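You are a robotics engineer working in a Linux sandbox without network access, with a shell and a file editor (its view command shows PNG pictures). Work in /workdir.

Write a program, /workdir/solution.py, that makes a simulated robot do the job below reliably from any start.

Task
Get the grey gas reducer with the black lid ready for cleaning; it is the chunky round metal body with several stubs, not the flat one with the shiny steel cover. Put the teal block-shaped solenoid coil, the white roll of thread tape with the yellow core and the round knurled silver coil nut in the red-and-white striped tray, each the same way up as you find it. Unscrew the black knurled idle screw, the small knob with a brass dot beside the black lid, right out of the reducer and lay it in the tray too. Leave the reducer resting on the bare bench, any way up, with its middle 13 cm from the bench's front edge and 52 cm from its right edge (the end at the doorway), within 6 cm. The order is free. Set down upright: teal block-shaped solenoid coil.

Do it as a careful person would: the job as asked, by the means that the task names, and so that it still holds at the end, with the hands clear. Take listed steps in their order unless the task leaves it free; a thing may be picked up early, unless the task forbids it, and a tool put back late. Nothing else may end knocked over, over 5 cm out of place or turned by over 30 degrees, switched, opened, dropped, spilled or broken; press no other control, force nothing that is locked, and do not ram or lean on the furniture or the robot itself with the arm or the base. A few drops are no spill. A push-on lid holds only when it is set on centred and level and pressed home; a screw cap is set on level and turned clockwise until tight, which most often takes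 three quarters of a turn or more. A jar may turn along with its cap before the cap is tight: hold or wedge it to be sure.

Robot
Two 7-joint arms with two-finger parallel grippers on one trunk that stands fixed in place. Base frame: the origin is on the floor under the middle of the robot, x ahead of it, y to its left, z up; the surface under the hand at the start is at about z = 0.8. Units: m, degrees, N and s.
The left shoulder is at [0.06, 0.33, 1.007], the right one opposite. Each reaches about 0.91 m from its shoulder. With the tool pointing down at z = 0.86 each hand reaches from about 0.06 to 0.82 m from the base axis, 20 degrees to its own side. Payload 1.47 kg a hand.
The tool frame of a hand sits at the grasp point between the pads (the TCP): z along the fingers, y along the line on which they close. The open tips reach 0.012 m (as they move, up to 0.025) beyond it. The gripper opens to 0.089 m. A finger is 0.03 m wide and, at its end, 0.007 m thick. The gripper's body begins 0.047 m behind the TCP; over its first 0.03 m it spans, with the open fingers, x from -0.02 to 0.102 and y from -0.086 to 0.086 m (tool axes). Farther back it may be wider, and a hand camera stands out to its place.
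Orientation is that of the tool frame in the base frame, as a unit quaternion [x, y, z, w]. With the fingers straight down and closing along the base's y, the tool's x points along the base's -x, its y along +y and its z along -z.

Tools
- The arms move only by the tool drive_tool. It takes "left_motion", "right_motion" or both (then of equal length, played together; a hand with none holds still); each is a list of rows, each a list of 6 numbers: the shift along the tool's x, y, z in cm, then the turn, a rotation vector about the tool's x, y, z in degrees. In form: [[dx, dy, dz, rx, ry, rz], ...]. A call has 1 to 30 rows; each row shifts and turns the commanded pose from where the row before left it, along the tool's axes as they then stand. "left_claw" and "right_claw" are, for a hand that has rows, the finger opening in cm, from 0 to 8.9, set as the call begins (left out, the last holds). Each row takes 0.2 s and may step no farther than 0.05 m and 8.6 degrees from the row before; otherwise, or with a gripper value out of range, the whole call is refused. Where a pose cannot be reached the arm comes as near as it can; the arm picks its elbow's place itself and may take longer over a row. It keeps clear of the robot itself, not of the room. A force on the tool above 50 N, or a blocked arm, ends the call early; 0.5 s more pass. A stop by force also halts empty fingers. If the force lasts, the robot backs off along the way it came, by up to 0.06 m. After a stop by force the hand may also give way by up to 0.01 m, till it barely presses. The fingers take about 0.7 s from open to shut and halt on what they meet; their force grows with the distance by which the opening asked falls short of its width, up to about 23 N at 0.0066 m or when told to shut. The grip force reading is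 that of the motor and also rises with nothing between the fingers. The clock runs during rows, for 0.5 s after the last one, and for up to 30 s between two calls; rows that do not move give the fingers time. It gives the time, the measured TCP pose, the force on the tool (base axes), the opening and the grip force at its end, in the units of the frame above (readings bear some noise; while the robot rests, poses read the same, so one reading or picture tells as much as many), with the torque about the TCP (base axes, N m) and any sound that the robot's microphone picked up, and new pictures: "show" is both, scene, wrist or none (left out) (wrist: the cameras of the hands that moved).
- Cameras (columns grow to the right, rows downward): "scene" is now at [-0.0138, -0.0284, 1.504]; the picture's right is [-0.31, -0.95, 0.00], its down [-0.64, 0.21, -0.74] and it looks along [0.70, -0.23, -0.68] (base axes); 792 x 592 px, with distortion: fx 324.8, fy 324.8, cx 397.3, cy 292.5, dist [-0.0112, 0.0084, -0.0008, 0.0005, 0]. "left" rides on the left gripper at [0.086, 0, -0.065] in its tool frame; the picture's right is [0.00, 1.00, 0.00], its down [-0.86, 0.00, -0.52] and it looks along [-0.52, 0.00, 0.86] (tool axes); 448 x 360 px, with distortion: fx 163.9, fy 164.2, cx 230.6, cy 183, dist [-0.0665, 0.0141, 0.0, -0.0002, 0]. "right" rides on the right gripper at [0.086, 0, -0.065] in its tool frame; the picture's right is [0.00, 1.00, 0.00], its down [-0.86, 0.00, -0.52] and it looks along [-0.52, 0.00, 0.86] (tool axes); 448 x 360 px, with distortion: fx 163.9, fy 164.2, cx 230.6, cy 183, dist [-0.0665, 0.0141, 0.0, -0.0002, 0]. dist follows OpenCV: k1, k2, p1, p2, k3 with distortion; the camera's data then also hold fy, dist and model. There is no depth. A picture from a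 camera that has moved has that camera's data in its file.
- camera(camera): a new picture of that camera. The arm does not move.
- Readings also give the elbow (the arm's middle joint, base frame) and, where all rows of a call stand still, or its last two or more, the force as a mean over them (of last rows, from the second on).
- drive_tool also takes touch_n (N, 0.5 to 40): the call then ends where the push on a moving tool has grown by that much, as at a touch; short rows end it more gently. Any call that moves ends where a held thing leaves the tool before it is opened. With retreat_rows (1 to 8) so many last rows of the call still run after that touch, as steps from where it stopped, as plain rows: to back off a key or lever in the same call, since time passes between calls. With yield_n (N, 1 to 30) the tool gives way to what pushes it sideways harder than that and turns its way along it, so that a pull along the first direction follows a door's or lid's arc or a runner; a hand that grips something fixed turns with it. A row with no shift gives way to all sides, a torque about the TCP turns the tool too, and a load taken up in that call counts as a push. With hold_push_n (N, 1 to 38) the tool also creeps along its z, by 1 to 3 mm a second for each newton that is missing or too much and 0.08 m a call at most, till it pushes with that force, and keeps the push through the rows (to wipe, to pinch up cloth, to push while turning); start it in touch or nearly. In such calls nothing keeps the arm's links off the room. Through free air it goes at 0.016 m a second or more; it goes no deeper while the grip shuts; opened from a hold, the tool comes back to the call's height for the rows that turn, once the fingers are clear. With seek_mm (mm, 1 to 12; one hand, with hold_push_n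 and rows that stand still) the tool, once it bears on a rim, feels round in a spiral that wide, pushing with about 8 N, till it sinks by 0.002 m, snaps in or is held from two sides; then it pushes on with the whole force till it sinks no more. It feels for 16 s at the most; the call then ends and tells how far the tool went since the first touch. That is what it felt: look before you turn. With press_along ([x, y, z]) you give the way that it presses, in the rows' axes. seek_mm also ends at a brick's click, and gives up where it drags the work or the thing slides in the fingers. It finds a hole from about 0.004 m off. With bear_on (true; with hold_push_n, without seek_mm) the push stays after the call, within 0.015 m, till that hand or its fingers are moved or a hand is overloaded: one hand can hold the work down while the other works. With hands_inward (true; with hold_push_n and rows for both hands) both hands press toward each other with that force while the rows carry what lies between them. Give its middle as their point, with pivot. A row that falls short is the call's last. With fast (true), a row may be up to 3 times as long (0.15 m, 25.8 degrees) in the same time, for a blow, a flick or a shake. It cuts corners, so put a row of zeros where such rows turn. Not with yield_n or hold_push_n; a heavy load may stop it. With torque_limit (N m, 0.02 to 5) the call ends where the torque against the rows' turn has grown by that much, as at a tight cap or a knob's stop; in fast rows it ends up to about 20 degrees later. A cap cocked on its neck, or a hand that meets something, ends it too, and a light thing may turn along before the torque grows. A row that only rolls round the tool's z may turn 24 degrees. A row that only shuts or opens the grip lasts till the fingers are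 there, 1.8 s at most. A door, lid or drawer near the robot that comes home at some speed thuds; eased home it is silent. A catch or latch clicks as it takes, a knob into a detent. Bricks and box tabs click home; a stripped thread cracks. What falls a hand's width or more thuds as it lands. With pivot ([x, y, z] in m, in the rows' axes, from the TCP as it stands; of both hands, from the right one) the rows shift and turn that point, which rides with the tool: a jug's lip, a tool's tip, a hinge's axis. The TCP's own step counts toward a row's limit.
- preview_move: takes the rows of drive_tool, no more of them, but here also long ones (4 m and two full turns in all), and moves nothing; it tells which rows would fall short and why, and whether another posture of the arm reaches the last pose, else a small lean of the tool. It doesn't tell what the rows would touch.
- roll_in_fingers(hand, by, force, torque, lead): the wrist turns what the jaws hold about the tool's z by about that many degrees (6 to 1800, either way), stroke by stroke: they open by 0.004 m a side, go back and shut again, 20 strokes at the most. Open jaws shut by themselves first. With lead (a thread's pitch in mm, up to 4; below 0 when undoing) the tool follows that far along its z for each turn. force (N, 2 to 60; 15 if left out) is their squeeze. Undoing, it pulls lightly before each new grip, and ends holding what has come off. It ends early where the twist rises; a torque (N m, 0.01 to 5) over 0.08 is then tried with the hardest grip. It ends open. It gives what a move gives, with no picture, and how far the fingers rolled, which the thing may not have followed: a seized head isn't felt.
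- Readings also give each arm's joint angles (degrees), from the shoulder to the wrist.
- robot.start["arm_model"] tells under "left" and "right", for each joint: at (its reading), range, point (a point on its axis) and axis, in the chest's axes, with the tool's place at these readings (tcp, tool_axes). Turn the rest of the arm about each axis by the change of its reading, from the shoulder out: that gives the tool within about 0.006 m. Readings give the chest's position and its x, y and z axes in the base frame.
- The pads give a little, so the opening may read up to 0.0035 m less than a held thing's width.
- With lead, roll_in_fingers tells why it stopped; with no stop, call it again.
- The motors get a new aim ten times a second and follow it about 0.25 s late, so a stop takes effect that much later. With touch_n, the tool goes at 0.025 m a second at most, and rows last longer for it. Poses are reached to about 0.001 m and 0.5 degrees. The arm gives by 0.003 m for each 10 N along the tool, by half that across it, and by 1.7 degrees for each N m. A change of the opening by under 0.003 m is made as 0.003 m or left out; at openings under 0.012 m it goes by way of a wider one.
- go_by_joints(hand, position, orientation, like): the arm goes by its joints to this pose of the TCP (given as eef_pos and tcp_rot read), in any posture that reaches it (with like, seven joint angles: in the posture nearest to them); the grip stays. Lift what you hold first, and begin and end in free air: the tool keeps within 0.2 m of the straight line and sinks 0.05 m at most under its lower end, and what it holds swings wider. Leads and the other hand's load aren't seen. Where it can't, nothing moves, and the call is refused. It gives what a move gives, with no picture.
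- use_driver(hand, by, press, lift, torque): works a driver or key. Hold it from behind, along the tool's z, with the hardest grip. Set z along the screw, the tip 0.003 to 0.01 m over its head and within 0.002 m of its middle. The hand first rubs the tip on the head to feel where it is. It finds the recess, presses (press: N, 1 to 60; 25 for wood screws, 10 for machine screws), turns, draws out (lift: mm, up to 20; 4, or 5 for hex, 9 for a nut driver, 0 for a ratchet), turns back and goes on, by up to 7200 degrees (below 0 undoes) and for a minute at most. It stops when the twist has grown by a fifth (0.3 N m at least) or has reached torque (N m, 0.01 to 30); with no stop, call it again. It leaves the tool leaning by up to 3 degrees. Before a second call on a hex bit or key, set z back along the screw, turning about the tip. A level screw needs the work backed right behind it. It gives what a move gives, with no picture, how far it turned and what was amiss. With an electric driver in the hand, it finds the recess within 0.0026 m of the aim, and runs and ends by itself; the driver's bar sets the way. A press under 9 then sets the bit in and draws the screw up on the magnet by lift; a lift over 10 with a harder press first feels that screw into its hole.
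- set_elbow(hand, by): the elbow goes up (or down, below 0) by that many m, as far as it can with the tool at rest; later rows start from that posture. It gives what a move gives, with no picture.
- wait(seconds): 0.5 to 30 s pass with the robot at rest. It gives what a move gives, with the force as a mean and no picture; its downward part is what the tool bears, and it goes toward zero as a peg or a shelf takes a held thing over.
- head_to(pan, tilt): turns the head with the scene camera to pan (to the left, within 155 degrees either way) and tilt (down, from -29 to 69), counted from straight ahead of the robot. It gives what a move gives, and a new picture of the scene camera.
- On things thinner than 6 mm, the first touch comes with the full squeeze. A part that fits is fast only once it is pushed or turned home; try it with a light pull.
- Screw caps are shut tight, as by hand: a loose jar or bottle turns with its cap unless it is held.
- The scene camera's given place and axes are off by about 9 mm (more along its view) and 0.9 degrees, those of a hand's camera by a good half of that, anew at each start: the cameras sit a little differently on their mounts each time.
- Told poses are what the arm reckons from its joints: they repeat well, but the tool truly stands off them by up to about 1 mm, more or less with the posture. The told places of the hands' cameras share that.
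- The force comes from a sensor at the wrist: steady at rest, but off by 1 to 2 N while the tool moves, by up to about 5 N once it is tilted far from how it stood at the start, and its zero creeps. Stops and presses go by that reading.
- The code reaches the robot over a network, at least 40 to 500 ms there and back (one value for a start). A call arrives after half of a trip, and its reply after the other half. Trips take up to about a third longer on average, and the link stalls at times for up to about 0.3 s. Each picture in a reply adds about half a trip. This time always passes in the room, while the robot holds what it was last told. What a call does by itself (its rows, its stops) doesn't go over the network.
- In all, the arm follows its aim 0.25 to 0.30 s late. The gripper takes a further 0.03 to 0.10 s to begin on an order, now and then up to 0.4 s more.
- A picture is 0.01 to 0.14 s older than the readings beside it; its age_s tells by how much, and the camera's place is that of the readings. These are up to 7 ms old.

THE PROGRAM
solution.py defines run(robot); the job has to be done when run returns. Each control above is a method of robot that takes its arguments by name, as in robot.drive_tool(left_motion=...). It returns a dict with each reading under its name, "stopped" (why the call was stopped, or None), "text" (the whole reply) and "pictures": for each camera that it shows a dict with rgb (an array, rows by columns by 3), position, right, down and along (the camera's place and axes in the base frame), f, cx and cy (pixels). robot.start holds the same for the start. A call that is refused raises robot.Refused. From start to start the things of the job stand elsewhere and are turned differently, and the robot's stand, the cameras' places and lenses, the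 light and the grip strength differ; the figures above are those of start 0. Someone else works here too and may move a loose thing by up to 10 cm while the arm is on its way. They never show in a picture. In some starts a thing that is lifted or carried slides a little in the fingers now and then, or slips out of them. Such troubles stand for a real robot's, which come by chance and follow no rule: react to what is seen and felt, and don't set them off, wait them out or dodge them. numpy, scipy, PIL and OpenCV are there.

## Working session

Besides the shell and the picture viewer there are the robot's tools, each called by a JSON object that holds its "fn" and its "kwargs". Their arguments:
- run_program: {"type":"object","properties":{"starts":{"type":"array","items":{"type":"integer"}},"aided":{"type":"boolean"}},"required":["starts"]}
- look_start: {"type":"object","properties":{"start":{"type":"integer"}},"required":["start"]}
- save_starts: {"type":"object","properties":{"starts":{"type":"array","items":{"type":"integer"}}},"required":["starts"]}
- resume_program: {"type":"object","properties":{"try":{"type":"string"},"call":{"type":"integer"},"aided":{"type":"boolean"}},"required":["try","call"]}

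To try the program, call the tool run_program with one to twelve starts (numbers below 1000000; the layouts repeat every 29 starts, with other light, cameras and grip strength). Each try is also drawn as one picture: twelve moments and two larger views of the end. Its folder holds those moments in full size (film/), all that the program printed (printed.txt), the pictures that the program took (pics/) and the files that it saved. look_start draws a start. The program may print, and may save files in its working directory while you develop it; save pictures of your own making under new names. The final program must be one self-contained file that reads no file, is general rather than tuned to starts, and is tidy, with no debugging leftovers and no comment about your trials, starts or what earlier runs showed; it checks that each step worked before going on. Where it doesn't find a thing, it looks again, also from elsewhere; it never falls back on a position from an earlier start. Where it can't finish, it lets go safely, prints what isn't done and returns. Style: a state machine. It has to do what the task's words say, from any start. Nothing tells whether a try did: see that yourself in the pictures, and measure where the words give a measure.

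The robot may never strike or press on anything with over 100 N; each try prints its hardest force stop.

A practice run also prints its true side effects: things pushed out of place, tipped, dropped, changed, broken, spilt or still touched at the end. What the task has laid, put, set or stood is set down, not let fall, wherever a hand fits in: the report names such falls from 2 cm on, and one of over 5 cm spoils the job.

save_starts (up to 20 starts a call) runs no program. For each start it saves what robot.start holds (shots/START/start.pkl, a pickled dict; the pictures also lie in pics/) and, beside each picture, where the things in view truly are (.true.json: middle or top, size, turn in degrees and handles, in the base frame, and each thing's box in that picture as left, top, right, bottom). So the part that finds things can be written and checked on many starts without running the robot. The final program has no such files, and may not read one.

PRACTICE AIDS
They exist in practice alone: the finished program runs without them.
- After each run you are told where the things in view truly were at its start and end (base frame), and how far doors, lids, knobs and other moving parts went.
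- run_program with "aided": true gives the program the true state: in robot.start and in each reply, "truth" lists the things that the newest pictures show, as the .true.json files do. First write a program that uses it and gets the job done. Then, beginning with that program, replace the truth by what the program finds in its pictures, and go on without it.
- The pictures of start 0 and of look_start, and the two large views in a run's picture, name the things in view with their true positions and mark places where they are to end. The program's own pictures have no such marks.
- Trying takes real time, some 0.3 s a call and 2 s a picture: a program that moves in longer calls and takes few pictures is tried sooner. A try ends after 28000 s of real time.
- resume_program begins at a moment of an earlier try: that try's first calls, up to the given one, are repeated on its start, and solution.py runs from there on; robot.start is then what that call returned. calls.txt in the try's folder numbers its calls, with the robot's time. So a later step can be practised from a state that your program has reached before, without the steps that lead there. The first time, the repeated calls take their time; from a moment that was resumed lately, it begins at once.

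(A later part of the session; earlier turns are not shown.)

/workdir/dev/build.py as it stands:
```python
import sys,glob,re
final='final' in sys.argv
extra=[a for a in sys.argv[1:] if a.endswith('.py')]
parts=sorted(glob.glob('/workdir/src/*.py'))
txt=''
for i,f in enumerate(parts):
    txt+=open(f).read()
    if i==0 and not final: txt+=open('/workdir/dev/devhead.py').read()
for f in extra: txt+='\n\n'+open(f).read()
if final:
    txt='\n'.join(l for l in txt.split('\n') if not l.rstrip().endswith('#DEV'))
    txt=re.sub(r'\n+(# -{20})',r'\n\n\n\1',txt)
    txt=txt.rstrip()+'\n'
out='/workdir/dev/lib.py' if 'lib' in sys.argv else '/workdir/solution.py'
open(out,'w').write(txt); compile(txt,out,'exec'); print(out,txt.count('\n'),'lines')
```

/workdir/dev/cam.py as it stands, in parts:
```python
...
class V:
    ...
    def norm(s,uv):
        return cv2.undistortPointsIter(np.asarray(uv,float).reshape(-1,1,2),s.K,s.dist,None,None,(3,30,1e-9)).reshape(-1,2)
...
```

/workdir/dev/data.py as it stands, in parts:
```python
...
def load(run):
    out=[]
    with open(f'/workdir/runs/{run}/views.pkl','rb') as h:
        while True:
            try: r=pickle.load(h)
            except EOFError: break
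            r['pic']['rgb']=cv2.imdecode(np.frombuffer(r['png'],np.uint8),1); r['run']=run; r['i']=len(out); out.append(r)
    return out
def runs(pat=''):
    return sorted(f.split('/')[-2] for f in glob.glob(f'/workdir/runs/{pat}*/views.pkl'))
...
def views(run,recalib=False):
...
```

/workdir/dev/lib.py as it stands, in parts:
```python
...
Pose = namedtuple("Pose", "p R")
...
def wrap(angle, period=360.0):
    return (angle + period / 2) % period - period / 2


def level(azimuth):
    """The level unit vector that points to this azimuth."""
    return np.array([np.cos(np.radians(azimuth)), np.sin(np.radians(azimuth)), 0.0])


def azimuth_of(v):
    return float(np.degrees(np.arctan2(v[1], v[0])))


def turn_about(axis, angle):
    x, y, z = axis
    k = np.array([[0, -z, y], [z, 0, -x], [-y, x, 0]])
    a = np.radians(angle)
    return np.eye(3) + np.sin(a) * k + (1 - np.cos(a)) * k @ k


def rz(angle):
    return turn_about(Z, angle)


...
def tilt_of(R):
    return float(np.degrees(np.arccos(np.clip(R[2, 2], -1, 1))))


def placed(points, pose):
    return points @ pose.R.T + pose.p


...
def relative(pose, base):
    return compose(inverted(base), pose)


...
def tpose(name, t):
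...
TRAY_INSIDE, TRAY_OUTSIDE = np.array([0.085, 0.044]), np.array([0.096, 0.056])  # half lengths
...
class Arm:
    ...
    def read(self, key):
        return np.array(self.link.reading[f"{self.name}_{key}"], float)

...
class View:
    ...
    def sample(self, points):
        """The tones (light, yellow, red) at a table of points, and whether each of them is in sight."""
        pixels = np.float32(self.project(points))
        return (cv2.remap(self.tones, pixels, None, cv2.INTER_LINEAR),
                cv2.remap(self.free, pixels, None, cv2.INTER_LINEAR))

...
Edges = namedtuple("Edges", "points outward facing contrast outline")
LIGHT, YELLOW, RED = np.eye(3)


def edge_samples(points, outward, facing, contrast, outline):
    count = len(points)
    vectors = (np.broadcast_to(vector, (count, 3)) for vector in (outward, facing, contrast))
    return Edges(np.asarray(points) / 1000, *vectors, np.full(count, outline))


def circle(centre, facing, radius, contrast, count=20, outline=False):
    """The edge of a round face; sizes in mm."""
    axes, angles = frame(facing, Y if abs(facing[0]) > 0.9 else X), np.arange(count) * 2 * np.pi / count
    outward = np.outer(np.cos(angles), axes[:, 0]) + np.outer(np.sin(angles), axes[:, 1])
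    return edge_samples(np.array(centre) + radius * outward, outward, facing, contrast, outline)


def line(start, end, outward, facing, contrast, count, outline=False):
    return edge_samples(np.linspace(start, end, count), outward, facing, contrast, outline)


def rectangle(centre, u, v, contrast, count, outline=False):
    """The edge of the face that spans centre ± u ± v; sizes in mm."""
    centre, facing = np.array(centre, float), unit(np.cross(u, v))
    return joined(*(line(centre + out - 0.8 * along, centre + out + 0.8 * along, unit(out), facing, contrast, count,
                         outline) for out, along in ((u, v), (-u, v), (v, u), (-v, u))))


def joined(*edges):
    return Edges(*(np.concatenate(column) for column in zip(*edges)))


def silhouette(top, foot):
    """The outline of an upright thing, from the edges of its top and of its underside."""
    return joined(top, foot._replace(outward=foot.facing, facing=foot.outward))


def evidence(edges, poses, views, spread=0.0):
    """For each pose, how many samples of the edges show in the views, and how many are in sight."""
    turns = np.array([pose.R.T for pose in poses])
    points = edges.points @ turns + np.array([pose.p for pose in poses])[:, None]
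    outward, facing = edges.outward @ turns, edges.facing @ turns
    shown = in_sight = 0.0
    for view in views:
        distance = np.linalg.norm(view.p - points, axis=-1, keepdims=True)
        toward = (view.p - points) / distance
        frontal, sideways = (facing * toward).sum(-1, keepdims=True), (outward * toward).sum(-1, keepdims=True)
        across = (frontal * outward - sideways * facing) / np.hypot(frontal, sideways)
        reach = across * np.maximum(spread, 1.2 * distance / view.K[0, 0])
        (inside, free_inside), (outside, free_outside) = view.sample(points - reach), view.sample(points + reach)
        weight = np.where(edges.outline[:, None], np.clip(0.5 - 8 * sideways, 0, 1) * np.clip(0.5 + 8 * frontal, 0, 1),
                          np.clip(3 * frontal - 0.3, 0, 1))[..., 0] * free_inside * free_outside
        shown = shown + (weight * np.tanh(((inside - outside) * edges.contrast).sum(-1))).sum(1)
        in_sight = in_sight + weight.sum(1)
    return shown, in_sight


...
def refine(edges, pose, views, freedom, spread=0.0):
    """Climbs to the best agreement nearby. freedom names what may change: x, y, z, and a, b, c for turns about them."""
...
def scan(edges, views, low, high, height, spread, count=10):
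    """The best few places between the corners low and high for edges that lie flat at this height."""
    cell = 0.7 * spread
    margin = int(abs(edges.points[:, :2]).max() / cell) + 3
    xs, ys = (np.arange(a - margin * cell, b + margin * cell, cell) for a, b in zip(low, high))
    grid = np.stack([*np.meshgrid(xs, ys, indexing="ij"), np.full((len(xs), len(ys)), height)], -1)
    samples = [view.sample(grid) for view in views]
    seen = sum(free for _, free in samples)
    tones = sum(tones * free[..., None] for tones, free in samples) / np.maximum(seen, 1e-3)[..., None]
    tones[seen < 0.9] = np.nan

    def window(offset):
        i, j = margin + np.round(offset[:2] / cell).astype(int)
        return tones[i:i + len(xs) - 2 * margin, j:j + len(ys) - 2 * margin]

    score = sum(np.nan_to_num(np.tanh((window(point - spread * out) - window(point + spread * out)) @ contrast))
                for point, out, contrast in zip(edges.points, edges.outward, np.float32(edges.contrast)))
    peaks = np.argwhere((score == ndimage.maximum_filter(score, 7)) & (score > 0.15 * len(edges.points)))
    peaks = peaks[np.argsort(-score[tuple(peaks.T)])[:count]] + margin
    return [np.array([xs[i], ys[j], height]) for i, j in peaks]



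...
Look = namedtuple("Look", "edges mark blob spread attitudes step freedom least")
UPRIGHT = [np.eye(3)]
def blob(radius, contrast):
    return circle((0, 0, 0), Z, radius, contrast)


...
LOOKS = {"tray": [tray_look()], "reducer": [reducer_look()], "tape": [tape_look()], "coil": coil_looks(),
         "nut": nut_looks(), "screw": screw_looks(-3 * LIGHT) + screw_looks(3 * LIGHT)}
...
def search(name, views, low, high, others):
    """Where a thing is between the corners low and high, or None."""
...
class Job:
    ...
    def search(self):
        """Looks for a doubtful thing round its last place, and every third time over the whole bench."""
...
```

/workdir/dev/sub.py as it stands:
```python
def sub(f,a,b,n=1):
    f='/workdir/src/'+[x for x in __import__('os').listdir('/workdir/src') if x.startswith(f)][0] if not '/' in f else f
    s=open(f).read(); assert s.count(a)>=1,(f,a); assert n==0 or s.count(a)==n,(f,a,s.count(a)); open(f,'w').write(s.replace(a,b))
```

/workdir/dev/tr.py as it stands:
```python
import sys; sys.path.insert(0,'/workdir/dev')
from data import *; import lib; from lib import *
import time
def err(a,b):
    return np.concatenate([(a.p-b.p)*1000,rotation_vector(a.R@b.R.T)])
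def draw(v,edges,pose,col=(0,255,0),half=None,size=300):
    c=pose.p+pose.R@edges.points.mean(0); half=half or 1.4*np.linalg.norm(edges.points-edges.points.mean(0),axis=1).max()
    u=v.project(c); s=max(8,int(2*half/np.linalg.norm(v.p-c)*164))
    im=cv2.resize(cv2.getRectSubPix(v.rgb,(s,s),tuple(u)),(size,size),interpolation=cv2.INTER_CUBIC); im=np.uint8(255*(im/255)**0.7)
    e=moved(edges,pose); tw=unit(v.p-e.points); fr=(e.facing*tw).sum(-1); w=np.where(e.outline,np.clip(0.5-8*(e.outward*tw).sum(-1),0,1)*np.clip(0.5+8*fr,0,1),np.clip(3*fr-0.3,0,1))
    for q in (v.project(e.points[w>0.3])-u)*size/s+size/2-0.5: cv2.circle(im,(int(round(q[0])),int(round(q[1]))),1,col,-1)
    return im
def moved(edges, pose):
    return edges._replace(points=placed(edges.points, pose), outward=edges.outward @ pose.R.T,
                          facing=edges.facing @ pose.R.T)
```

View /workdir/dev/m.png

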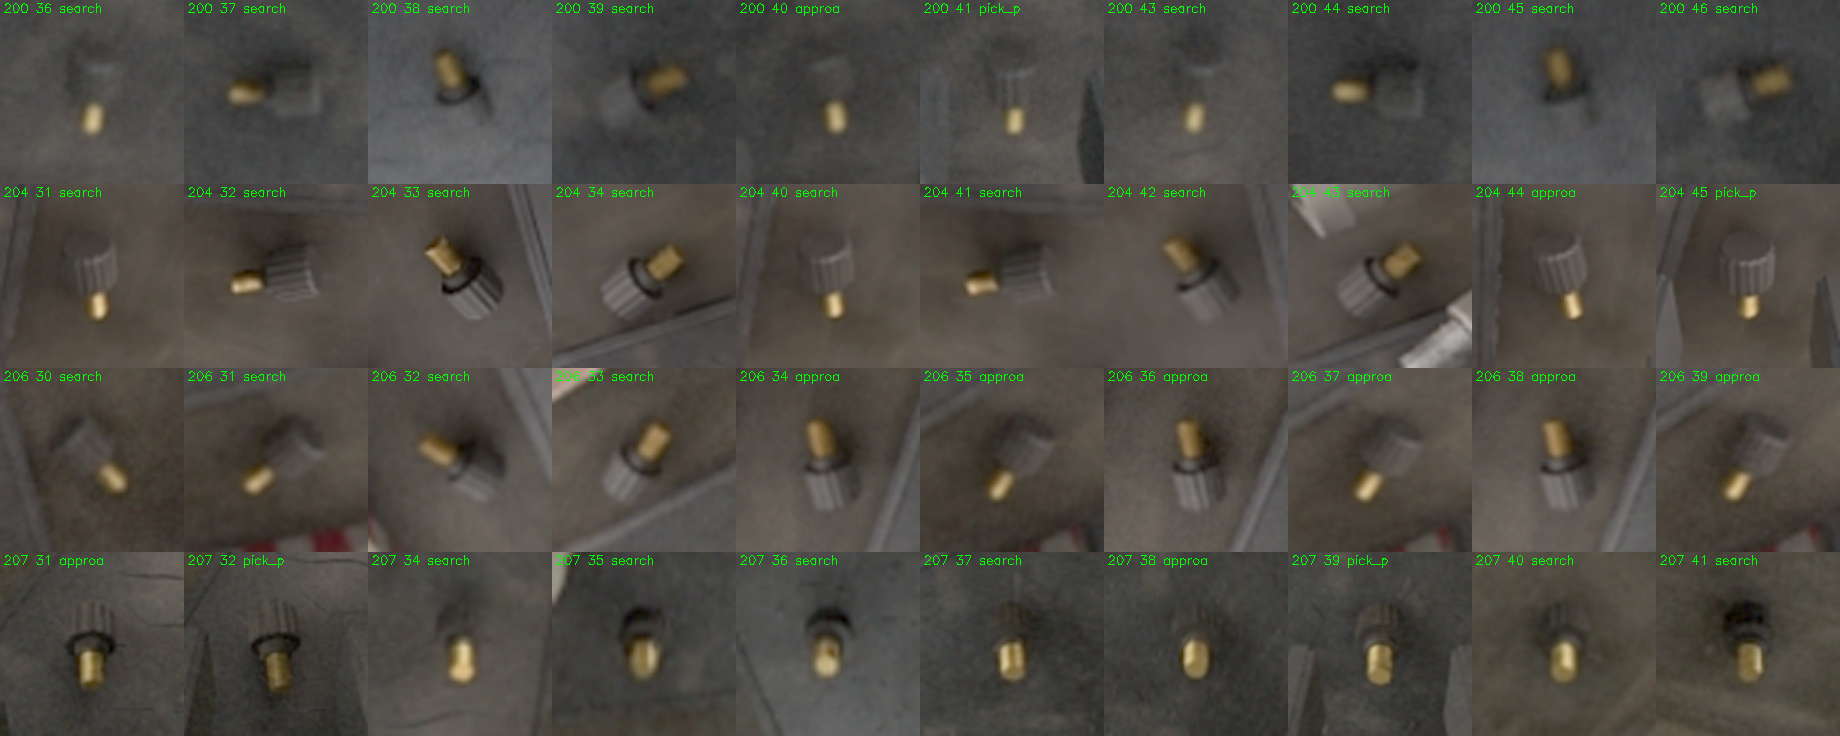

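```bash
cd /workdir; cat src/20_view.py | sed -n 1,70p; cd dev; python3 - <<'EOF'
from data import *
for run,i in (('052_start200',36),('052_start204',40),('052_start206',34),('052_start207',31),('052_start207',37)):
    r=load(run)[i]; print(r['truth']['screw'])
EOF
grep -lE "saw screw" ../runs/0[1-4]*/log.txt | wc -l; grep -E "saw screw" ../runs/0[1-4]*/log.txt | grep -vE "0\.[67]./" | cut -c1-150
```

```text
# ---------------------------------------------------------------- pictures

def hand_outline(opening):
    """The corners of the convex pieces of the gripper that its own camera sees, in the tool frame."""
    half, tip = min(opening, WIDE_OPEN) / 2, fingertip(min(opening, WIDE_OPEN))
    pieces = []
    for side in (-1, 1):
        for corners in (((half - 0.001, tip + 0.001), (half + 0.009, tip + 0.001), (half - 0.002, tip - 0.045),
                         (half + 0.016, tip - 0.045)),
                        ((half - 0.002, tip - 0.039), (half + 0.019, tip - 0.039), (0.008, -0.066),
                         (half + 0.036, -0.066))):
            pieces.append(np.array([(x, side * y, z) for x in (-0.017, 0.017) for y, z in corners]))
    return pieces + [np.array(list(itertools.product((-0.037, 0.037), (-0.07, 0.07), (-0.048, -0.075))))]


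class View:
    """A picture with the camera that took it; hidden lists convex things (as points) that block its sight."""

    def __init__(self, picture, hidden, error=None):
        self.rgb = np.ascontiguousarray(picture["rgb"], np.uint8)
        self.K = np.array([[picture["f"], 0, picture["cx"]],
                           [0, picture.get("fy", picture["f"]), picture["cy"]], [0, 0, 1]], float)
        self.dist = np.array(picture.get("dist", np.zeros(5)), float)
        u, _, vt = np.linalg.svd(np.column_stack([picture["right"], picture["down"], picture["along"]]))
        self.told = Pose(np.array(picture["position"], float), u @ vt)
        red, green, blue = np.moveaxis(cv2.GaussianBlur(np.float32(self.rgb), (0, 0), 0.6) + 8, -1, 0)
        self.tones = np.log(np.dstack([(red + green + blue) / 3, (red + green) / (2 * blue), red / green]))
        self.hidden = hidden
        self.correct(np.zeros(6) if error is None else error)

    def correct(self, error):
        """Applies the camera's mounting error: a shift and a rotation vector in its own axes."""
        self.p, self.R = compose(self.told, Pose(error[:3], Rotation.from_rotvec(error[3:]).as_matrix()))
        self.free = np.zeros(self.rgb.shape[:2], np.float32)
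        self.free[2:-2, 2:-2] = 1
        for points in self.hidden:
            cv2.fillConvexPoly(self.free, cv2.convexHull(self.project(points).astype(np.int32)), 0)

    def sample(self, points):
        """The tones (light, yellow, red) at a table of points, and whether each of them is in sight."""
        pixels = np.float32(self.project(points))
        return (cv2.remap(self.tones, pixels, None, cv2.INTER_LINEAR),
                cv2.remap(self.free, pixels, None, cv2.INTER_LINEAR))

    def project(self, points):
        q = (points - self.p) @ self.R
        depth = np.maximum(q[..., 2], 1e-3)
        x, y = np.clip(q[..., 0] / depth, -3, 3), np.clip(q[..., 1] / depth, -3, 3)
        k1, k2, p1, p2 = self.dist[:4]
        r2 = x * x + y * y
        gain = 1 + k1 * r2 + k2 * r2 * r2
        u = x * gain + 2 * p1 * x * y + p2 * (r2 + 2 * x * x)
        v = y * gain + p1 * (r2 + 2 * y * y) + 2 * p2 * x * y
        return np.stack([u * self.K[0, 0] + self.K[0, 2], v * self.K[1, 1] + self.K[1, 2]], -1)

    def directions(self, pixels):
        """The lines of sight through these pixels, in the camera's axes."""
        flat = cv2.undistortPointsIter(np.asarray(pixels, float).reshape(-1, 1, 2), self.K, self.dist, None, None,
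                                       (cv2.TERM_CRITERIA_COUNT, 20, 0)).reshape(-1, 2)
        return np.column_stack([flat, np.ones(len(flat))])


def matched_directions(views):
    """For each pair of views, the lines of sight to the details that both show."""
    sift, details = cv2.SIFT_create(1200, contrastThreshold=0.012), []
    for view in views:
        grey = cv2.cvtColor(view.rgb, cv2.COLOR_RGB2GRAY)
        grey = np.uint8(255 * np.clip(grey / np.percentile(grey, 99.5), 0, 1) ** 0.6)
        points, descriptors = sift.detectAndCompute(grey, cv2.erode(np.uint8(view.free), np.ones((21, 21))))
{'name': 'black knurled idle screw', 'centre': [0.679, 0.018, 0.814], 'size': [0.019, 0.018, 0.032], 'yaw': -180.0, 'tilt': 90, 'foot_top_z': [0.802, 0.826]}
{'name': 'black knurled idle screw', 'centre': [0.565, 0.071, 0.809], 'size': [0.019, 0.018, 0.032], 'yaw': 19.0, 'tilt': 90, 'foot_top_z': [0.797, 0.821]}
{'name': 'black knurled idle screw', 'centre': [0.563, -0.103, 0.809], 'size': [0.019, 0.018, 0.032], 'yaw': -152.0, 'tilt': 90, 'foot_top_z': [0.797, 0.821]}
{'name': 'black knurled idle screw', 'centre': [0.588, 0.012, 0.814], 'size': [0.019, 0.018, 0.032], 'yaw': 28.0, 'tilt': 90, 'foot_top_z': [0.801, 0.827]}
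{'name': 'black knurled idle screw', 'centre': [0.583, 0.012, 0.821], 'size': [0.019, 0.018, 0.032], 'yaw': 67.0, 'tilt': 180, 'foot_top_z': [0.805, 0.837]}
49
../runs/017_start0/log.txt:1769.0    saw screw 1 views 0.56/29 err [-0.3  3.7 -1.5] yaw 0.0 tilt 0/90 
../runs/017_start1/log.txt:1235.5    saw screw 1 views 0.40/18 BAD err [ 2.9  7.1 -1.6] yaw 0.0 tilt 0/90 
../runs/017_start2/log.txt: 937.0    saw screw 4 views 0.58/115 err [-1.3  0.1  0.7] yaw 0.0 tilt 0/107 rival 0.42/84 at [ 0.418 -0.05   0.82 ]
../runs/018_start2/log.txt: 595.5    saw screw 4 views 0.57/112 err [-2.3 -1.5  0.4] yaw 0.0 tilt 0/90 rival 0.50/67 at [ 0.457 -0.124  0.815]
../runs/018_start3/log.txt: 527.1    saw screw 4 views 0.54/105 BAD err [ 1.6  5.8 -0.1] yaw 0.0 tilt 0/90 rival 0.48/94 at [ 0.531 -0.079  0.811]
../runs/023_start19/log.txt: 732.7    saw screw 4 views 0.53/105 err [-0.9  1.7  1.7] yaw 0.0 tilt 0/90 rival 0.47/93 at [ 0.525 -0.011  0.81 ]
../runs/023_start19/log.txt: 759.2    saw screw 1 views 0.59/31 err [-3.3 -1.1 -1.7] yaw 0.0 tilt 0/90 
../runs/023_start20/log.txt: 714.5    saw screw 4 views 0.50/99 err [-1.3 -0.9  2.4] yaw 0.0 tilt 0/90 rival 0.51/96 at [ 0.432 -0.17   0.816]
../runs/023_start21/log.txt: 799.3    saw screw 4 views 0.50/98 err [-0.8 -0.6  1.7] yaw 0.0 tilt 0/90 rival 0.48/88 at [ 0.386 -0.219  0.816]
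../runs/023_start21/log.txt: 827.9    saw screw 1 views 0.55/29 err [ 0.4  1.7 -1. ] yaw 0.0 tilt 0/90 
../runs/023_start21/log.txt: 959.0    saw screw 4 views 0.58/115 err [0.3 0.6 0.1] yaw 0.0 tilt 0/90 rival 0.33/65 at [ 0.369 -0.057  0.812]
../runs/023_start24/log.txt: 746.0    saw screw 4 views 0.50/98 err [-2.8 -0.7  0.7] yaw 0.0 tilt 0/90 rival 0.48/85 at [ 0.364 -0.207  0.813]
../runs/023_start24/log.txt: 775.5    saw screw 1 views 0.59/31 err [ 2.3  0.3 -1.7] yaw 0.0 tilt 0/90 rival 0.31/17 at [ 0.437 -0.079  0.811]
../runs/025_start31/log.txt: 609.2    saw screw 4 views 0.53/104 err [-1.8  0.7  3. ] yaw 0.0 tilt 0/90 rival 0.46/90 at [ 0.515 -0.029  0.812]
../runs/025_start31/log.txt: 619.3    saw screw 1 views 0.57/30 BAD err [-3.5  0.7  3. ] yaw 0.0 tilt 0/90 
../runs/025_start31/log.txt: 648.8    saw screw 4 views 0.52/102 err [-2.2  1.   2.7] yaw 0.0 tilt 0/90 rival 0.49/97 at [ 0.475 -0.056  0.81 ]
../runs/025_start31/log.txt: 658.2    saw screw 1 views 0.58/31 BAD err [-3.1  2.5  2.7] yaw 0.0 tilt 0/90 rival 0.43/23 at [ 0.496 -0.035  0.812]
../runs/025_start31/log.txt: 660.3    saw screw 1 views 0.57/30 BAD err [-4.5  1.6  2.7] yaw 0.0 tilt 0/90 
../runs/025_start31/log.txt: 679.9    saw screw 1 views 0.57/30 err [-0.6  2.9 -1.6] yaw 0.0 tilt 0/90 
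../runs/034_start107/log.txt: 684.4    saw screw 8 views 0.47/182 BAD err [17.5 39.4  0.3] yaw 0.0 tilt 0/90 rival 0.53/79 at [ 0.881 -0.194  0.821]
../runs/040_start3/log.txt: 721.6    saw screw 4 views 0.59/116 err [-1.6  0.7 -0.5] yaw 0.0 tilt 0/90 
../runs/048_start200/log.txt: 558.2    saw screw 4 views 0.45/80 BAD err [   6.6 -176.7   -5.8] yaw 0.0 tilt 0/180 rival 0.34/66 at [ 0.508 -0.144  0.
../runs/048_start200/log.txt: 565.5    saw screw 1 views 0.33/18 BAD err [   8.5 -171.9   -5.8] yaw 0.0 tilt 0/180 rival 0.27/14 at [ 0.494 -0.178  0.
../runs/048_start200/log.txt: 566.8    saw screw 1 views 0.36/19 BAD err [   9.2 -170.3   -5.8] yaw 0.0 tilt 0/180 
```

```bash
cd /workdir/dev; cat > sd.py <<'EOF'
# dataset of views that show the loose screw
from tr import *
lib.log=lambda *a: None
def true_pose(t, vs):
    c=np.array(t['centre'],float)
    if t['tilt']>170: return Pose(c-0.009*Z, turn_about(Y,-90))
    best=max((90,-90), key=lambda s: sum(v.sample(np.array([[c+0.009*level(t['yaw']+s)]]))[0][0,0,1] for v in vs))
    return Pose(c-0.009*level(t['yaw']+best), rz(t['yaw']+best))
def build():
    out=[]
    for run in runs():
        if int(run[:3])<17: continue
        try: recs=load(run)
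        except Exception: continue
        def ok(r):
            t=r['truth'].get('screw'); return t is not None and t['centre'][2]<0.826 and (85<=t['tilt']<=95 or t['tilt']>175) and 'screw' in r['seen']
        if not any(ok(r) for r in recs): continue
        try: recs=views(run)
        except Exception as e: print(run,e); continue
        i=0
        while i<len(recs):
            r=recs[i]
            if not ok(r): i+=1; continue
            g=[r]
            if 'look_round' in r['chain']:
                while i+len(g)<len(recs) and len(g)<4 and recs[i+len(g)]['chain']==r['chain'] and ok(recs[i+len(g)]): g.append(recs[i+len(g)])
            i+=len(g)
            kind=r['chain'][-1]
            if not (len(g)>=3 or (len(g)==1 and kind in ('approach_part','pick_part','set_down') and r['task']=='screw')): continue
            T=g[-1]['truth']; vs=[x['v'] for x in g]
            others={n:tpose(n,T[n]) for n in ('tray','tape','coil','nut','reducer') if n in T}
            pose=true_pose(T['screw'],vs)
            where='tray' if 'tray' in others and (abs(relative(pose,others['tray']).p[:2])<TRAY_OUTSIDE).all() else 'bench'
            out.append(dict(run=run,i=r['i'],vs=vs,pose=pose,others=others,where=where,kind=kind,stands=T['screw']['tilt']>170))
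    return out
if __name__=='__main__':
    D=build(); pickle.dump(D,open('/tmp/sd.pkl','wb'))
    from collections import Counter
    print(Counter((d['where'],d['stands'],len(d['vs'])>1) for d in D))
    print(sorted({d['run'] for d in D if d['where']=='bench'}))
EOF
time python3 sd.py
```

```text
Counter({('tray', False, True): 72, ('tray', False, False): 47, ('bench', False, False): 39, ('bench', False, True): 22, ('bench', True, False): 8, ('bench', True, True): 3, ('tray', True, True): 2, ('tray', True, False): 2})
['018_start2', '018_start3', '023_start19', '023_start20', '023_start21', '023_start22', '023_start24', '025_start31', '050_start201', '052_start200', '052_start204', '052_start206', '052_start207']
real	0m37.677s
user	0m32.791s
sys	0m4.095s
```

```bash
cd /workdir; python3 - <<'EOF'
import sys; sys.path.insert(0,'dev')
from sub import sub
sub('30', '''LIGHT, YELLOW, RED = np.eye(3)
''', '''LIGHT, YELLOW, RED, LIGHT_OR_DARK = np.eye(4)
''')
sub('30', '''    vectors = (np.broadcast_to(vector, (count, 3)) for vector in (outward, facing, contrast))
''', '''    vectors = (np.broadcast_to(vector, (count, np.shape(vector)[-1])) for vector in (outward, facing, contrast))
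''')
sub('30', '''def evidence(edges, poses, views, spread=0.0):''', '''def response(change, contrast):
    """How well a change of tones across an edge answers to the expected contrast, from -1 to 1."""
    return np.tanh((change * contrast[..., :3]).sum(-1) + abs(change[..., 0]) * contrast[..., 3])


def evidence(edges, poses, views, spread=0.0):''')
sub('30', '''(weight * np.tanh(((inside - outside) * edges.contrast).sum(-1))).sum(1)''', '''(weight * response(inside - outside, edges.contrast)).sum(1)''')
sub('30', '''    score = sum(np.nan_to_num(np.tanh((window(point - spread * out) - window(point + spread * out)) @ contrast))''', '''    score = sum(np.nan_to_num(response(window(point - spread * out) - window(point + spread * out), contrast))''')
EOF
python3 dev/build.py lib; cd dev; cat > t47.py <<'EOF'
from tr import *
import sys
lib.log=lambda *a: None
D=pickle.load(open('/tmp/sd.pkl','rb'))
ANY=LIGHT_OR_DARK
def flat(knob, y=4, ns=7, nk=5, r=3.3):
    return joined(rectangle((0, 0, 0), 7.5 * X, 9.3 * Y, knob, nk), rectangle(18.3 * X, 6.3 * X, r * Y, y * YELLOW, ns))
def rod(mid, half, r, contrast, n, k=8, ends=12):
    sides=[np.array([0,np.cos(a),np.sin(a)]) for a in np.arange(k)*2*np.pi/k]
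    w=r*np.tan(np.pi/k)
    out=[]
    for s in sides:
        t=np.cross(s,X)
        for sg in (1,-1):
            out.append(line(mid*X+r*s+sg*w*t-0.8*half*X, mid*X+r*s+sg*w*t+0.8*half*X, np.cos(2*np.pi/k)*s+sg*np.sin(2*np.pi/k)*t, s, contrast, n, True))
    return joined(*out)
def side(mid,half,r,contrast,n):
    # plain long edges, always counted
    return joined(*(line((mid-0.85*half)*X+sg*r*Y,(mid+0.85*half)*X+sg*r*Y,sg*Y,Z,contrast,n) for sg in (1,-1)))
def ends(mid,half,r,contrast,n):
    return joined(*(line((mid+sg*half)*X-0.7*r*Y,(mid+sg*half)*X+0.7*r*Y,sg*X,Z,contrast,n) for sg in (1,-1)))
M={'dark':flat(-3*LIGHT),'light':flat(3*LIGHT),'any3':flat(3*ANY),'any5':flat(5*ANY),'any3y2':flat(3*ANY,2),'any3-y':flat(3*ANY-3*YELLOW,2),
   'any4 r4':flat(4*ANY-2*YELLOW,2,r=4),
   'shaft':rectangle(18.3 * X, 6.3 * X, 3.5 * Y, 2 * YELLOW, 7),
   'long':joined(side(0,7,9.3,4*ANY-2*YELLOW,6),ends(0,7.5,9.3,4*ANY-2*YELLOW,4),side(18.5,6.3,3.7,2*YELLOW,12),ends(18.5,6.3,3.7,2*YELLOW,3)),
}
def fit(e,pose,vs,spread=0.003):
    fr='xyzc' if len(vs)>1 else 'xyc'
    while spread>0.0015: pose,spread=refine(e,pose,vs,fr,spread)[0],spread/2.5
    return refine(e,pose,vs,fr)
def ev(e,where,multi):
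    rows=[]
    for d in D:
        if d['stands'] or d['where']!=where or (len(d['vs'])>1)!=multi: continue
        T=d['pose']; p,s=fit(e,T,d['vs'])
        F=Pose(placed(0.0366*X,T),T.R@rz(180)); pf,sf=fit(e,F,d['vs'])
        rows.append((abs(wrap(azimuth_of(p.R[:,0])-azimuth_of(T.R[:,0]))),np.linalg.norm((p.p-T.p)[:2])*1000,(p.p-T.p)[2]*1000,s,s-sf))
    a=np.array(rows)
    return 'n%d yaw %4.1f/%4.1f xy %.1f/%4.1f z %4.1f s %.2f/%.2f flip %.2f/%5.2f'%(len(a),np.median(a[:,0]),a[:,0].max(),np.median(a[:,1]),a[:,1].max(),np.median(a[:,2]),np.median(a[:,3]),a[:,3].min(),np.median(a[:,4]),a[:,4].min())
if __name__=='__main__':
  for k,e in M.items():
    print('%-8s'%k,'M:',ev(e,'bench',True),'| S:',ev(e,'bench',False),flush=True)
EOF
time python3 t47.py
```

```text
/workdir/dev/lib.py 1672 lines
dark     M: n22 yaw 39.7/61.8 xy 14.2/18.0 z  0.5 s 0.47/0.45 flip 0.06/-0.03 | S: n39 yaw 30.3/63.0 xy 10.4/23.9 z  0.0 s 0.43/0.33 flip 0.02/-0.23
light    M: n22 yaw  9.7/34.6 xy 2.2/ 5.0 z  2.8 s 0.52/0.48 flip 0.12/ 0.04 | S: n39 yaw  3.6/49.7 xy 5.0/15.7 z  0.0 s 0.53/0.36 flip 0.13/-0.06
any3     M: n22 yaw  7.3/53.3 xy 2.2/15.6 z  1.3 s 0.57/0.54 flip 0.10/ 0.01 | S: n39 yaw  3.0/15.2 xy 4.7/ 8.8 z  0.0 s 0.57/0.42 flip 0.10/ 0.02
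any5     M: n22 yaw  7.3/38.2 xy 2.2/13.4 z  1.4 s 0.64/0.61 flip 0.13/ 0.02 | S: n39 yaw  3.6/15.2 xy 4.8/10.2 z  0.0 s 0.62/0.48 flip 0.12/ 0.03
any3y2   M: n22 yaw  7.3/15.8 xy 2.0/ 4.5 z  2.2 s 0.44/0.41 flip 0.10/-0.02 | S: n39 yaw  3.6/14.5 xy 4.8/ 8.8 z  0.0 s 0.44/0.31 flip 0.10/ 0.02
any3-y   M: n22 yaw  6.7/24.9 xy 2.1/ 6.4 z  2.2 s 0.47/0.41 flip 0.12/ 0.03 | S: n39 yaw  3.6/15.2 xy 4.8/ 9.1 z  0.0 s 0.46/0.32 flip 0.13/ 0.03
any4 r4  M: n22 yaw  4.2/11.4 xy 2.4/ 4.7 z  1.7 s 0.50/0.47 flip 0.12/ 0.03 | S: n39 yaw  2.4/15.1 xy 5.1/ 9.9 z  0.0 s 0.52/0.39 flip 0.16/ 0.05
shaft    M: n22 yaw  9.3/71.9 xy 3.7/23.1 z  0.9 s 0.45/0.40 flip 0.00/-0.00 | S: n39 yaw  7.4/179.8 xy 4.9/46.0 z  0.0 s 0.42/0.32 flip 0.00/-0.00
long     M: n22 yaw  5.5/67.3 xy 2.3/23.2 z  1.1 s 0.49/0.45 flip 0.12/ 0.03 | S: n39 yaw  1.8/13.5 xy 4.9/ 8.9 z  0.0 s 0.51/0.37 flip 0.17/ 0.05
real	0m16.449s
user	0m14.717s
sys	0m1.692s
```

```bash
cd /workdir/dev; cat > t48.py <<'EOF'
from t47 import *
def rims(low,high,r,contrast,n):
    a=[circle(low*X,-X,r,contrast,n,True),circle(high*X,X,r,contrast,n,True)]
    return joined(*a,*(e._replace(outward=e.facing,facing=e.outward) for e in a))
def rim(x,sg,r,contrast,n):
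    e=circle(x*X,sg*X,r,contrast,n,True); return joined(e,e._replace(outward=e.facing,facing=e.outward))
K=4*ANY-2*YELLOW
M={'any4 r4':flat(K,2,r=4),
   'y3 r4':flat(K,3,r=4),
   'y3 r4.5':flat(K,3,r=4.5),
   'y3 r4 k7':flat(K,3,r=4,nk=7),
   'y3 r4 -y4':flat(4*ANY-4*YELLOW,3,r=4),
   'y3 r4 any6':flat(6*ANY-2*YELLOW,3,r=4),
   'y+l':joined(rectangle((0, 0, 0), 7.5 * X, 9.3 * Y, K, 5), rectangle(18.3 * X, 6.3 * X, 4 * Y, 2.5 * YELLOW+0.7*LIGHT, 7)),
   '3d':joined(rims(-7,7,9.3,K,12),side(0,7,9.8,K,5),side(18.5,6.3,4.3,3*YELLOW,8),rim(25,1,4,3*YELLOW,10)),
   '3d b':joined(rims(-7,7,9.3,K,12),side(0,7,9.8,K,5),side(18.5,6.3,4.3,3*YELLOW,8),rims(12,25,4,3*YELLOW,10)),
   '3d rod':joined(rims(-7,7,9.3,K,12),rod(0,7,9.1,K,5),rod(19,6,4,3*YELLOW,8),rim(25,1,4,3*YELLOW,10)),
}
for k,e in M.items():
    print('%-10s'%k,'M:',ev(e,'bench',True),'| S:',ev(e,'bench',False),flush=True)
EOF
time python3 t48.py
```

```text
any4 r4    M: n22 yaw  4.2/11.4 xy 2.4/ 4.7 z  1.7 s 0.50/0.47 flip 0.12/ 0.03 | S: n39 yaw  2.4/15.1 xy 5.1/ 9.9 z  0.0 s 0.52/0.39 flip 0.16/ 0.05
y3 r4      M: n22 yaw  4.2/31.3 xy 2.4/13.0 z  1.3 s 0.58/0.54 flip 0.12/ 0.03 | S: n39 yaw  2.4/15.7 xy 5.1/ 9.9 z  0.0 s 0.61/0.48 flip 0.15/ 0.05
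y3 r4.5    M: n22 yaw  2.4/13.2 xy 2.6/ 5.1 z  1.4 s 0.59/0.56 flip 0.12/ 0.03 | S: n39 yaw  1.2/ 8.4 xy 5.2/ 8.5 z  0.0 s 0.63/0.50 flip 0.16/ 0.05
y3 r4 k7   M: n22 yaw  4.4/12.4 xy 2.3/ 8.0 z  1.8 s 0.59/0.53 flip 0.14/ 0.04 | S: n39 yaw  1.2/14.2 xy 5.1/ 9.9 z  0.0 s 0.62/0.46 flip 0.19/ 0.06
y3 r4 -y4  M: n22 yaw  3.9/12.0 xy 2.4/ 4.6 z  1.6 s 0.59/0.55 flip 0.12/ 0.03 | S: n39 yaw  2.4/15.7 xy 5.1/ 8.9 z  0.0 s 0.62/0.49 flip 0.17/ 0.03
y3 r4 any6 M: n22 yaw  3.6/12.0 xy 2.3/ 7.6 z  1.6 s 0.62/0.58 flip 0.13/ 0.04 | S: n39 yaw  2.4/15.7 xy 5.1/ 9.8 z  0.0 s 0.64/0.53 flip 0.16/ 0.05
y+l        M: n22 yaw  2.1/13.2 xy 2.4/ 5.1 z  1.9 s 0.64/0.58 flip 0.14/ 0.03 | S: n39 yaw  1.8/ 7.2 xy 4.9/ 8.4 z  0.0 s 0.65/0.55 flip 0.16/ 0.05
3d         M: n22 yaw  2.2/ 5.9 xy 1.8/ 5.4 z  0.8 s 0.60/0.48 flip 0.20/ 0.06 | S: n39 yaw  2.0/ 9.4 xy 2.1/ 5.5 z  0.0 s 0.56/0.42 flip 0.15/ 0.04
3d b       M: n22 yaw  2.2/ 5.9 xy 1.6/ 9.8 z  1.1 s 0.60/0.49 flip 0.18/ 0.04 | S: n39 yaw  1.6/15.6 xy 2.9/ 5.9 z  0.0 s 0.51/0.40 flip 0.12/ 0.01
3d rod     M: n22 yaw  3.0/13.2 xy 1.8/ 5.5 z  1.1 s 0.59/0.45 flip 0.17/ 0.04 | S: n39 yaw  2.2/ 6.0 xy 1.9/ 4.5 z  0.0 s 0.43/0.31 flip 0.12/ 0.01
real	0m28.057s
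user	0m24.618s
sys	0m3.158s
```

```bash
cd /workdir/dev; cat > t49.py <<'EOF'
from tr import *
import sys, multiprocessing as mp
lib.log=lambda *a: None
NOTES=[]
lib.dev_seen=lambda name,best,notes,n: NOTES.append((best,notes))
D=pickle.load(open('/tmp/sd.pkl','rb'))
ANY=LIGHT_OR_DARK
def rim(c,f,r,contrast,n):
    e=circle(c,f,r,contrast,n,True); return silhouette(e,e)
def flanks(a,b,r,facing,contrast,n):
    o=np.cross(facing,X)
    return joined(*(line(a*X+r*s,b*X+r*s,s,facing,contrast,n) for s in (o,-o)))
def looks(knob,brass,least=0.45,stand=True):
    ends=joined(rim(-7*X,-X,9.3,knob,12),rim(7*X,X,9.3,knob,12),rim(25*X,X,4,brass,10))
    fl=lambda f,k=1: joined(flanks(-6,6,9.8,f,knob,5//k),flanks(13,24,4.3,f,brass,8//k))
    lying=joined(ends,fl(Z)); on_end=joined(ends,*(fl(f,2) for f in (Y,Z,-Y,-Z)))
    b=blob(4,4*YELLOW)
    return [Look(lying,0.0183*X,b,0.003,UPRIGHT,15,'xyzc',least)]+[Look(on_end,0.0183*X,b,0.003,[turn_about(Y,-90)],360,'xyz',least)]*stand
V={'old':LOOKS['screw'],
   'a':looks(4*ANY-2*YELLOW,3*YELLOW),
   'b':looks(4*ANY-2*YELLOW,3*YELLOW+0.5*LIGHT),
   'c':looks(3*ANY-3*YELLOW,3*YELLOW+0.5*LIGHT),
   'd':looks(3*ANY-1*LIGHT-3*YELLOW,4*YELLOW),
}
def one(a):
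    k,i=a; d=D[i]; lib.LOOKS['screw']=V[k]; T=d['pose']
    c=T.p[:2]+np.random.default_rng(i).uniform(-0.05,0.05,2)
    p=search('screw',d['vs'],c-0.2,c+0.2,d['others'])
    best,notes=NOTES[-1]
    good=lambda q: np.linalg.norm(q.p-T.p)<0.007 and q.R[:,0]@T.R[:,0]>np.cos(np.radians(16))
    tq=max([q for q in notes if q[0] and good(q[3])],key=lambda q:q[2],default=(0,0,0,None))
    near=max([q for q in notes if q[0] and not good(q[3]) and np.linalg.norm(q[3].p-T.p)<0.045],key=lambda q:q[2],default=(0,0,0,None))
    far=max([q for q in notes if q[0] and np.linalg.norm(q[3].p-T.p)>=0.045 and q[2]>0.3*len(V[k][0].edges.points)],key=lambda q:q[1],default=(0,0,0,None))
    return dict(i=i,ok=p is not None and good(p),none=p is None,t=tq[1:3],near=near[1:3],far=far[1:3],farp=None if far[3] is None else (far[3].p.round(3),round(tilt_of(far[3].R))))
if __name__=='__main__':
    idx=[i for i,d in enumerate(D) if len(d['vs'])>1]
    idx=[i for n,i in enumerate(idx) if D[i]['where']=='bench' or D[i]['stands'] or n%3==0]
    for k in sys.argv[1:]:
        res=mp.Pool(2).map(one,[(k,i) for i in idx],1)
        for where in ('bench','tray'):
            for st in (False,True):
                a=[r for r in res if D[r['i']]['where']==where and D[r['i']]['stands']==st]
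                print(k,where,'stands' if st else 'lies  ',sum(r['ok'] for r in a),'/',len(a),'true %.2f/%.2f'%(np.median([r['t'][0] for r in a]),min(r['t'][0] for r in a)),
                  'ev %.0f'%np.median([r['t'][1] for r in a]),'near/true %.2f/%.2f'%tuple(f([r['near'][1]/max(r['t'][1],1) for r in a]) for f in (np.median,max)),
                  'far %.2f/%.2f'%tuple(f([r['far'][0] for r in a]) for f in (np.median,max)),flush=True)
        for r in res:
            if not r['ok']: print('    ',D[r['i']]['run'],D[r['i']]['i'],np.round(r['t'],2),np.round(r['near'],2),np.round(r['far'],2),r['farp'])
EOF
time OMP_NUM_THREADS=1 python3 t49.py old a b c d
```

```text
old bench lies   18 / 22 true 0.52/0.00 ev 100 near/true 0.93/96.83 far 0.44/0.66
old bench stands 2 / 3 true 0.49/0.00 ev 91 near/true 0.60/65.62 far 0.49/0.64
old tray lies   25 / 25 true 0.65/0.60 ev 127 near/true 0.65/0.90 far 0.37/0.54
old tray stands 2 / 2 true 0.67/0.66 ev 125 near/true 0.00/0.00 far 0.40/0.45
     018_start3 24 [  0.53 104.12] [  0.54 105.3 ] [ 0.44 81.12] (array([ 0.486, -0.223,  0.816]), 0)
     050_start201 23 [ 0.5  74.05] [ 0.49 76.77] [ 0.66 26.74] (array([0.777, 0.016, 0.812]), 0)
     052_start200 50 [0 0] [ 0.62 32.74] [ 0.35 68.87] (array([0.471, 0.022, 0.815]), 0)
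     052_start206 46 [0 0] [ 0.49 96.83] [ 0.35 65.81] (array([ 0.459, -0.183,  0.824]), 90)
     052_start207 61 [0 0] [ 0.48 65.62] [ 0.49 45.16] (array([0.382, 0.115, 0.814]), 0)
a bench lies   21 / 22 true 0.60/0.00 ev 109 near/true 0.72/19.41 far 0.48/0.61
a bench stands 0 / 3 true 0.54/0.51 ev 72 near/true 0.00/1.24 far 0.55/0.57
a tray lies   25 / 25 true 0.74/0.68 ev 133 near/true 0.31/0.67 far 0.43/0.54
a tray stands 2 / 2 true 0.64/0.64 ev 90 near/true 0.00/0.00 far 0.46/0.48
     052_start200 50 [0 0] [ 0.33 19.41] [ 0.5  62.05] (array([0.485, 0.16 , 0.814]), 0)
     052_start207 34 [ 0.54 73.94] [0 0] [ 0.57 54.29] (array([ 0.354, -0.095,  0.811]), 0)
     052_start207 40 [ 0.55 71.86] [0 0] [ 0.54 97.62] (array([ 0.437, -0.018,  0.814]), 0)
     052_start207 61 [ 0.51 58.19] [ 0.64 71.95] [ 0.55 50.42] (array([0.382, 0.115, 0.814]), 0)
b bench lies   21 / 22 true 0.66/0.00 ev 120 near/true 0.74/20.12 far 0.43/0.62
b bench stands 0 / 3 true 0.59/0.56 ev 79 near/true 0.00/1.17 far 0.45/0.51
b tray lies   25 / 25 true 0.72/0.66 ev 131 near/true 0.36/0.68 far 0.43/0.51
b tray stands 2 / 2 true 0.67/0.67 ev 94 near/true 0.00/0.00 far 0.43/0.45
     052_start200 50 [0 0] [ 0.34 20.12] [ 0.47 54.06] (array([0.482, 0.144, 0.802]), 90)
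     052_start207 34 [ 0.59 80.29] [0 0] [ 0.45 81.74] (array([ 0.458, -0.032,  0.811]), 0)
     052_start207 40 [ 0.59 78.66] [0 0] [ 0.51 91.58] (array([ 0.436, -0.022,  0.81 ]), 0)
     052_start207 61 [ 0.56 62.19] [ 0.55 73.06] [ 0.45 80.62] (array([ 0.384, -0.029,  0.817]), 0)
c bench lies   21 / 22 true 0.64/0.00 ev 116 near/true 0.75/18.13 far 0.40/0.60
c bench stands 1 / 3 true 0.54/0.51 ev 70 near/true 0.89/1.14 far 0.42/0.47
c tray lies   25 / 25 true 0.70/0.64 ev 128 near/true 0.42/0.68 far 0.39/0.46
c tray stands 2 / 2 true 0.63/0.62 ev 88 near/true 0.00/0.00 far 0.40/0.42
     052_start200 50 [0 0] [ 0.3  18.13] [ 0.41 74.69] (array([0.506, 0.021, 0.818]), 0)
     052_start207 40 [ 0.56 74.61] [ 0.36 66.06] [ 0.47 84.67] (array([ 0.436, -0.022,  0.81 ]), 0)
     052_start207 61 [ 0.54 59.77] [ 0.55 68.24] [ 0.41 74.91] (array([ 0.384, -0.029,  0.817]), 0)
d bench lies   20 / 22 true 0.59/0.00 ev 107 near/true 0.86/19.77 far 0.48/0.61
d bench stands 0 / 3 true 0.51/0.00 ev 57 near/true 1.24/71.27 far 0.54/0.54
d tray lies   25 / 25 true 0.79/0.73 ev 142 near/true 0.31/0.65 far 0.44/0.57
d tray stands 2 / 2 true 0.68/0.67 ev 95 near/true 0.00/0.00 far 0.45/0.48
     050_start201 23 [ 0.52 70.41] [ 0.53 72.71] [0 0] None
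     052_start200 50 [0 0] [ 0.33 19.77] [ 0.4  73.06] (array([0.472, 0.032, 0.804]), 0)
     052_start207 34 [0 0] [ 0.53 71.27] [ 0.53 50.9 ] (array([ 0.358, -0.097,  0.809]), 0)
     052_start207 40 [ 0.54 71.46] [0 0] [ 0.54 98.75] (array([ 0.436, -0.014,  0.819]), 0)
     052_start207 61 [ 0.51 57.45] [ 0.57 71.51] [ 0.54 49.42] (array([0.382, 0.114, 0.814]), 0)
real	1m49.634s
user	3m23.760s
sys	0m5.817s
```

```bash
cd /workdir/dev; python3 - <<'EOF'
s=open('t49.py').read()
s=s.replace("def looks(knob,brass,least=0.45,stand=True):","def looks(knob,brass,least=0.45,stand=True,mode=0):")
s=s.replace("    b=blob(4,4*YELLOW)\n","""    if mode==1: on_end=joined(ends,*(fl(f) for f in (Y,Z,-Y,-Z)))
    if mode==2: on_end=joined(ends,*(fl(f,2) for f in (Y,Z,-Y,-Z)),*[rectangle(18.3*X+3.5*s,6.3*X,3.5*np.cross(s,X),brass,5,outline=True) for s in (Y,Z,-Y,-Z)])
    if mode==3: on_end=joined(ends,*(flanks(13,24,4.3,f,brass,12) for f in (Y,Z,-Y,-Z)))
    b=blob(4,4*YELLOW)
""")
s=s.replace("   'd':","   'c1':looks(3*ANY-3*YELLOW,3*YELLOW+0.5*LIGHT,0.48,mode=1),'c2':looks(3*ANY-3*YELLOW,3*YELLOW+0.5*LIGHT,0.48,mode=2),'c3':looks(3*ANY-3*YELLOW,3*YELLOW+0.5*LIGHT,0.48,mode=3),\n   'e1':looks(3*ANY-2*YELLOW,2.5*YELLOW+LIGHT,0.48,mode=1),\n   'd':")
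s=s.replace("    for k in sys.argv","    idx=[i for i in idx if (D[i]['run'],D[i]['i']) not in (('052_start200',50),('050_start201',23),('052_start207',61))]\n    for k in sys.argv")
open('t49.py','w').write(s)
EOF
python3 - <<'EOF'
import pickle,sys
sys.path.insert(0,'/workdir/dev')
import lib
D=pickle.load(open('/tmp/sd.pkl','rb'))
print([(d['run'],d['i'],d['kind'],d['where']) for d in D if d['stands']])
EOF
time OMP_NUM_THREADS=1 python3 t49.py c1 c2 c3 e1
```

```text
[('048_start200', 30, 'search', 'tray'), ('048_start200', 34, 'approach_part', 'tray'), ('048_start200', 35, 'pick_part', 'tray'), ('048_start200', 51, 'inspect', 'tray'), ('052_start207', 34, 'search', 'bench'), ('052_start207', 38, 'approach_part', 'bench'), ('052_start207', 39, 'pick_part', 'bench'), ('052_start207', 40, 'search', 'bench'), ('052_start207', 44, 'approach_part', 'bench'), ('052_start207', 45, 'pick_part', 'bench'), ('052_start207', 47, 'approach_part', 'bench'), ('052_start207', 48, 'pick_part', 'bench'), ('052_start207', 50, 'approach_part', 'bench'), ('052_start207', 51, 'pick_part', 'bench'), ('052_start207', 61, 'inspect', 'bench')]
c1 bench lies   20 / 20 true 0.64/0.57 ev 116 near/true 0.72/0.92 far 0.40/0.60
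c1 bench stands 2 / 2 true 0.54/0.52 ev 111 near/true 0.29/0.58 far 0.44/0.47
c1 tray lies   25 / 25 true 0.70/0.64 ev 128 near/true 0.49/0.68 far 0.37/0.46
c1 tray stands 2 / 2 true 0.64/0.63 ev 137 near/true 0.00/0.00 far 0.38/0.39
c2 bench lies   20 / 20 true 0.64/0.57 ev 116 near/true 0.72/0.92 far 0.41/0.60
c2 bench stands 2 / 2 true 0.60/0.59 ev 133 near/true 0.25/0.49 far 0.44/0.47
c2 tray lies   25 / 25 true 0.70/0.64 ev 128 near/true 0.46/0.68 far 0.37/0.46
c2 tray stands 2 / 2 true 0.63/0.63 ev 143 near/true 0.00/0.00 far 0.39/0.43
c3 bench lies   20 / 20 true 0.64/0.57 ev 116 near/true 0.72/0.92 far 0.40/0.62
c3 bench stands 2 / 2 true 0.61/0.60 ev 119 near/true 0.29/0.57 far 0.44/0.47
c3 tray lies   25 / 25 true 0.70/0.64 ev 128 near/true 0.48/0.68 far 0.38/0.46
c3 tray stands 2 / 2 true 0.59/0.58 ev 122 near/true 0.00/0.00 far 0.38/0.41
e1 bench lies   20 / 20 true 0.66/0.58 ev 118 near/true 0.73/0.88 far 0.39/0.63
e1 bench stands 2 / 2 true 0.59/0.57 ev 119 near/true 0.28/0.56 far 0.41/0.43
e1 tray lies   25 / 25 true 0.63/0.57 ev 113 near/true 0.50/0.69 far 0.38/0.60
e1 tray stands 2 / 2 true 0.64/0.64 ev 138 near/true 0.00/0.00 far 0.40/0.40
real	1m21.356s
user	2m33.377s
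sys	0m3.281s
```

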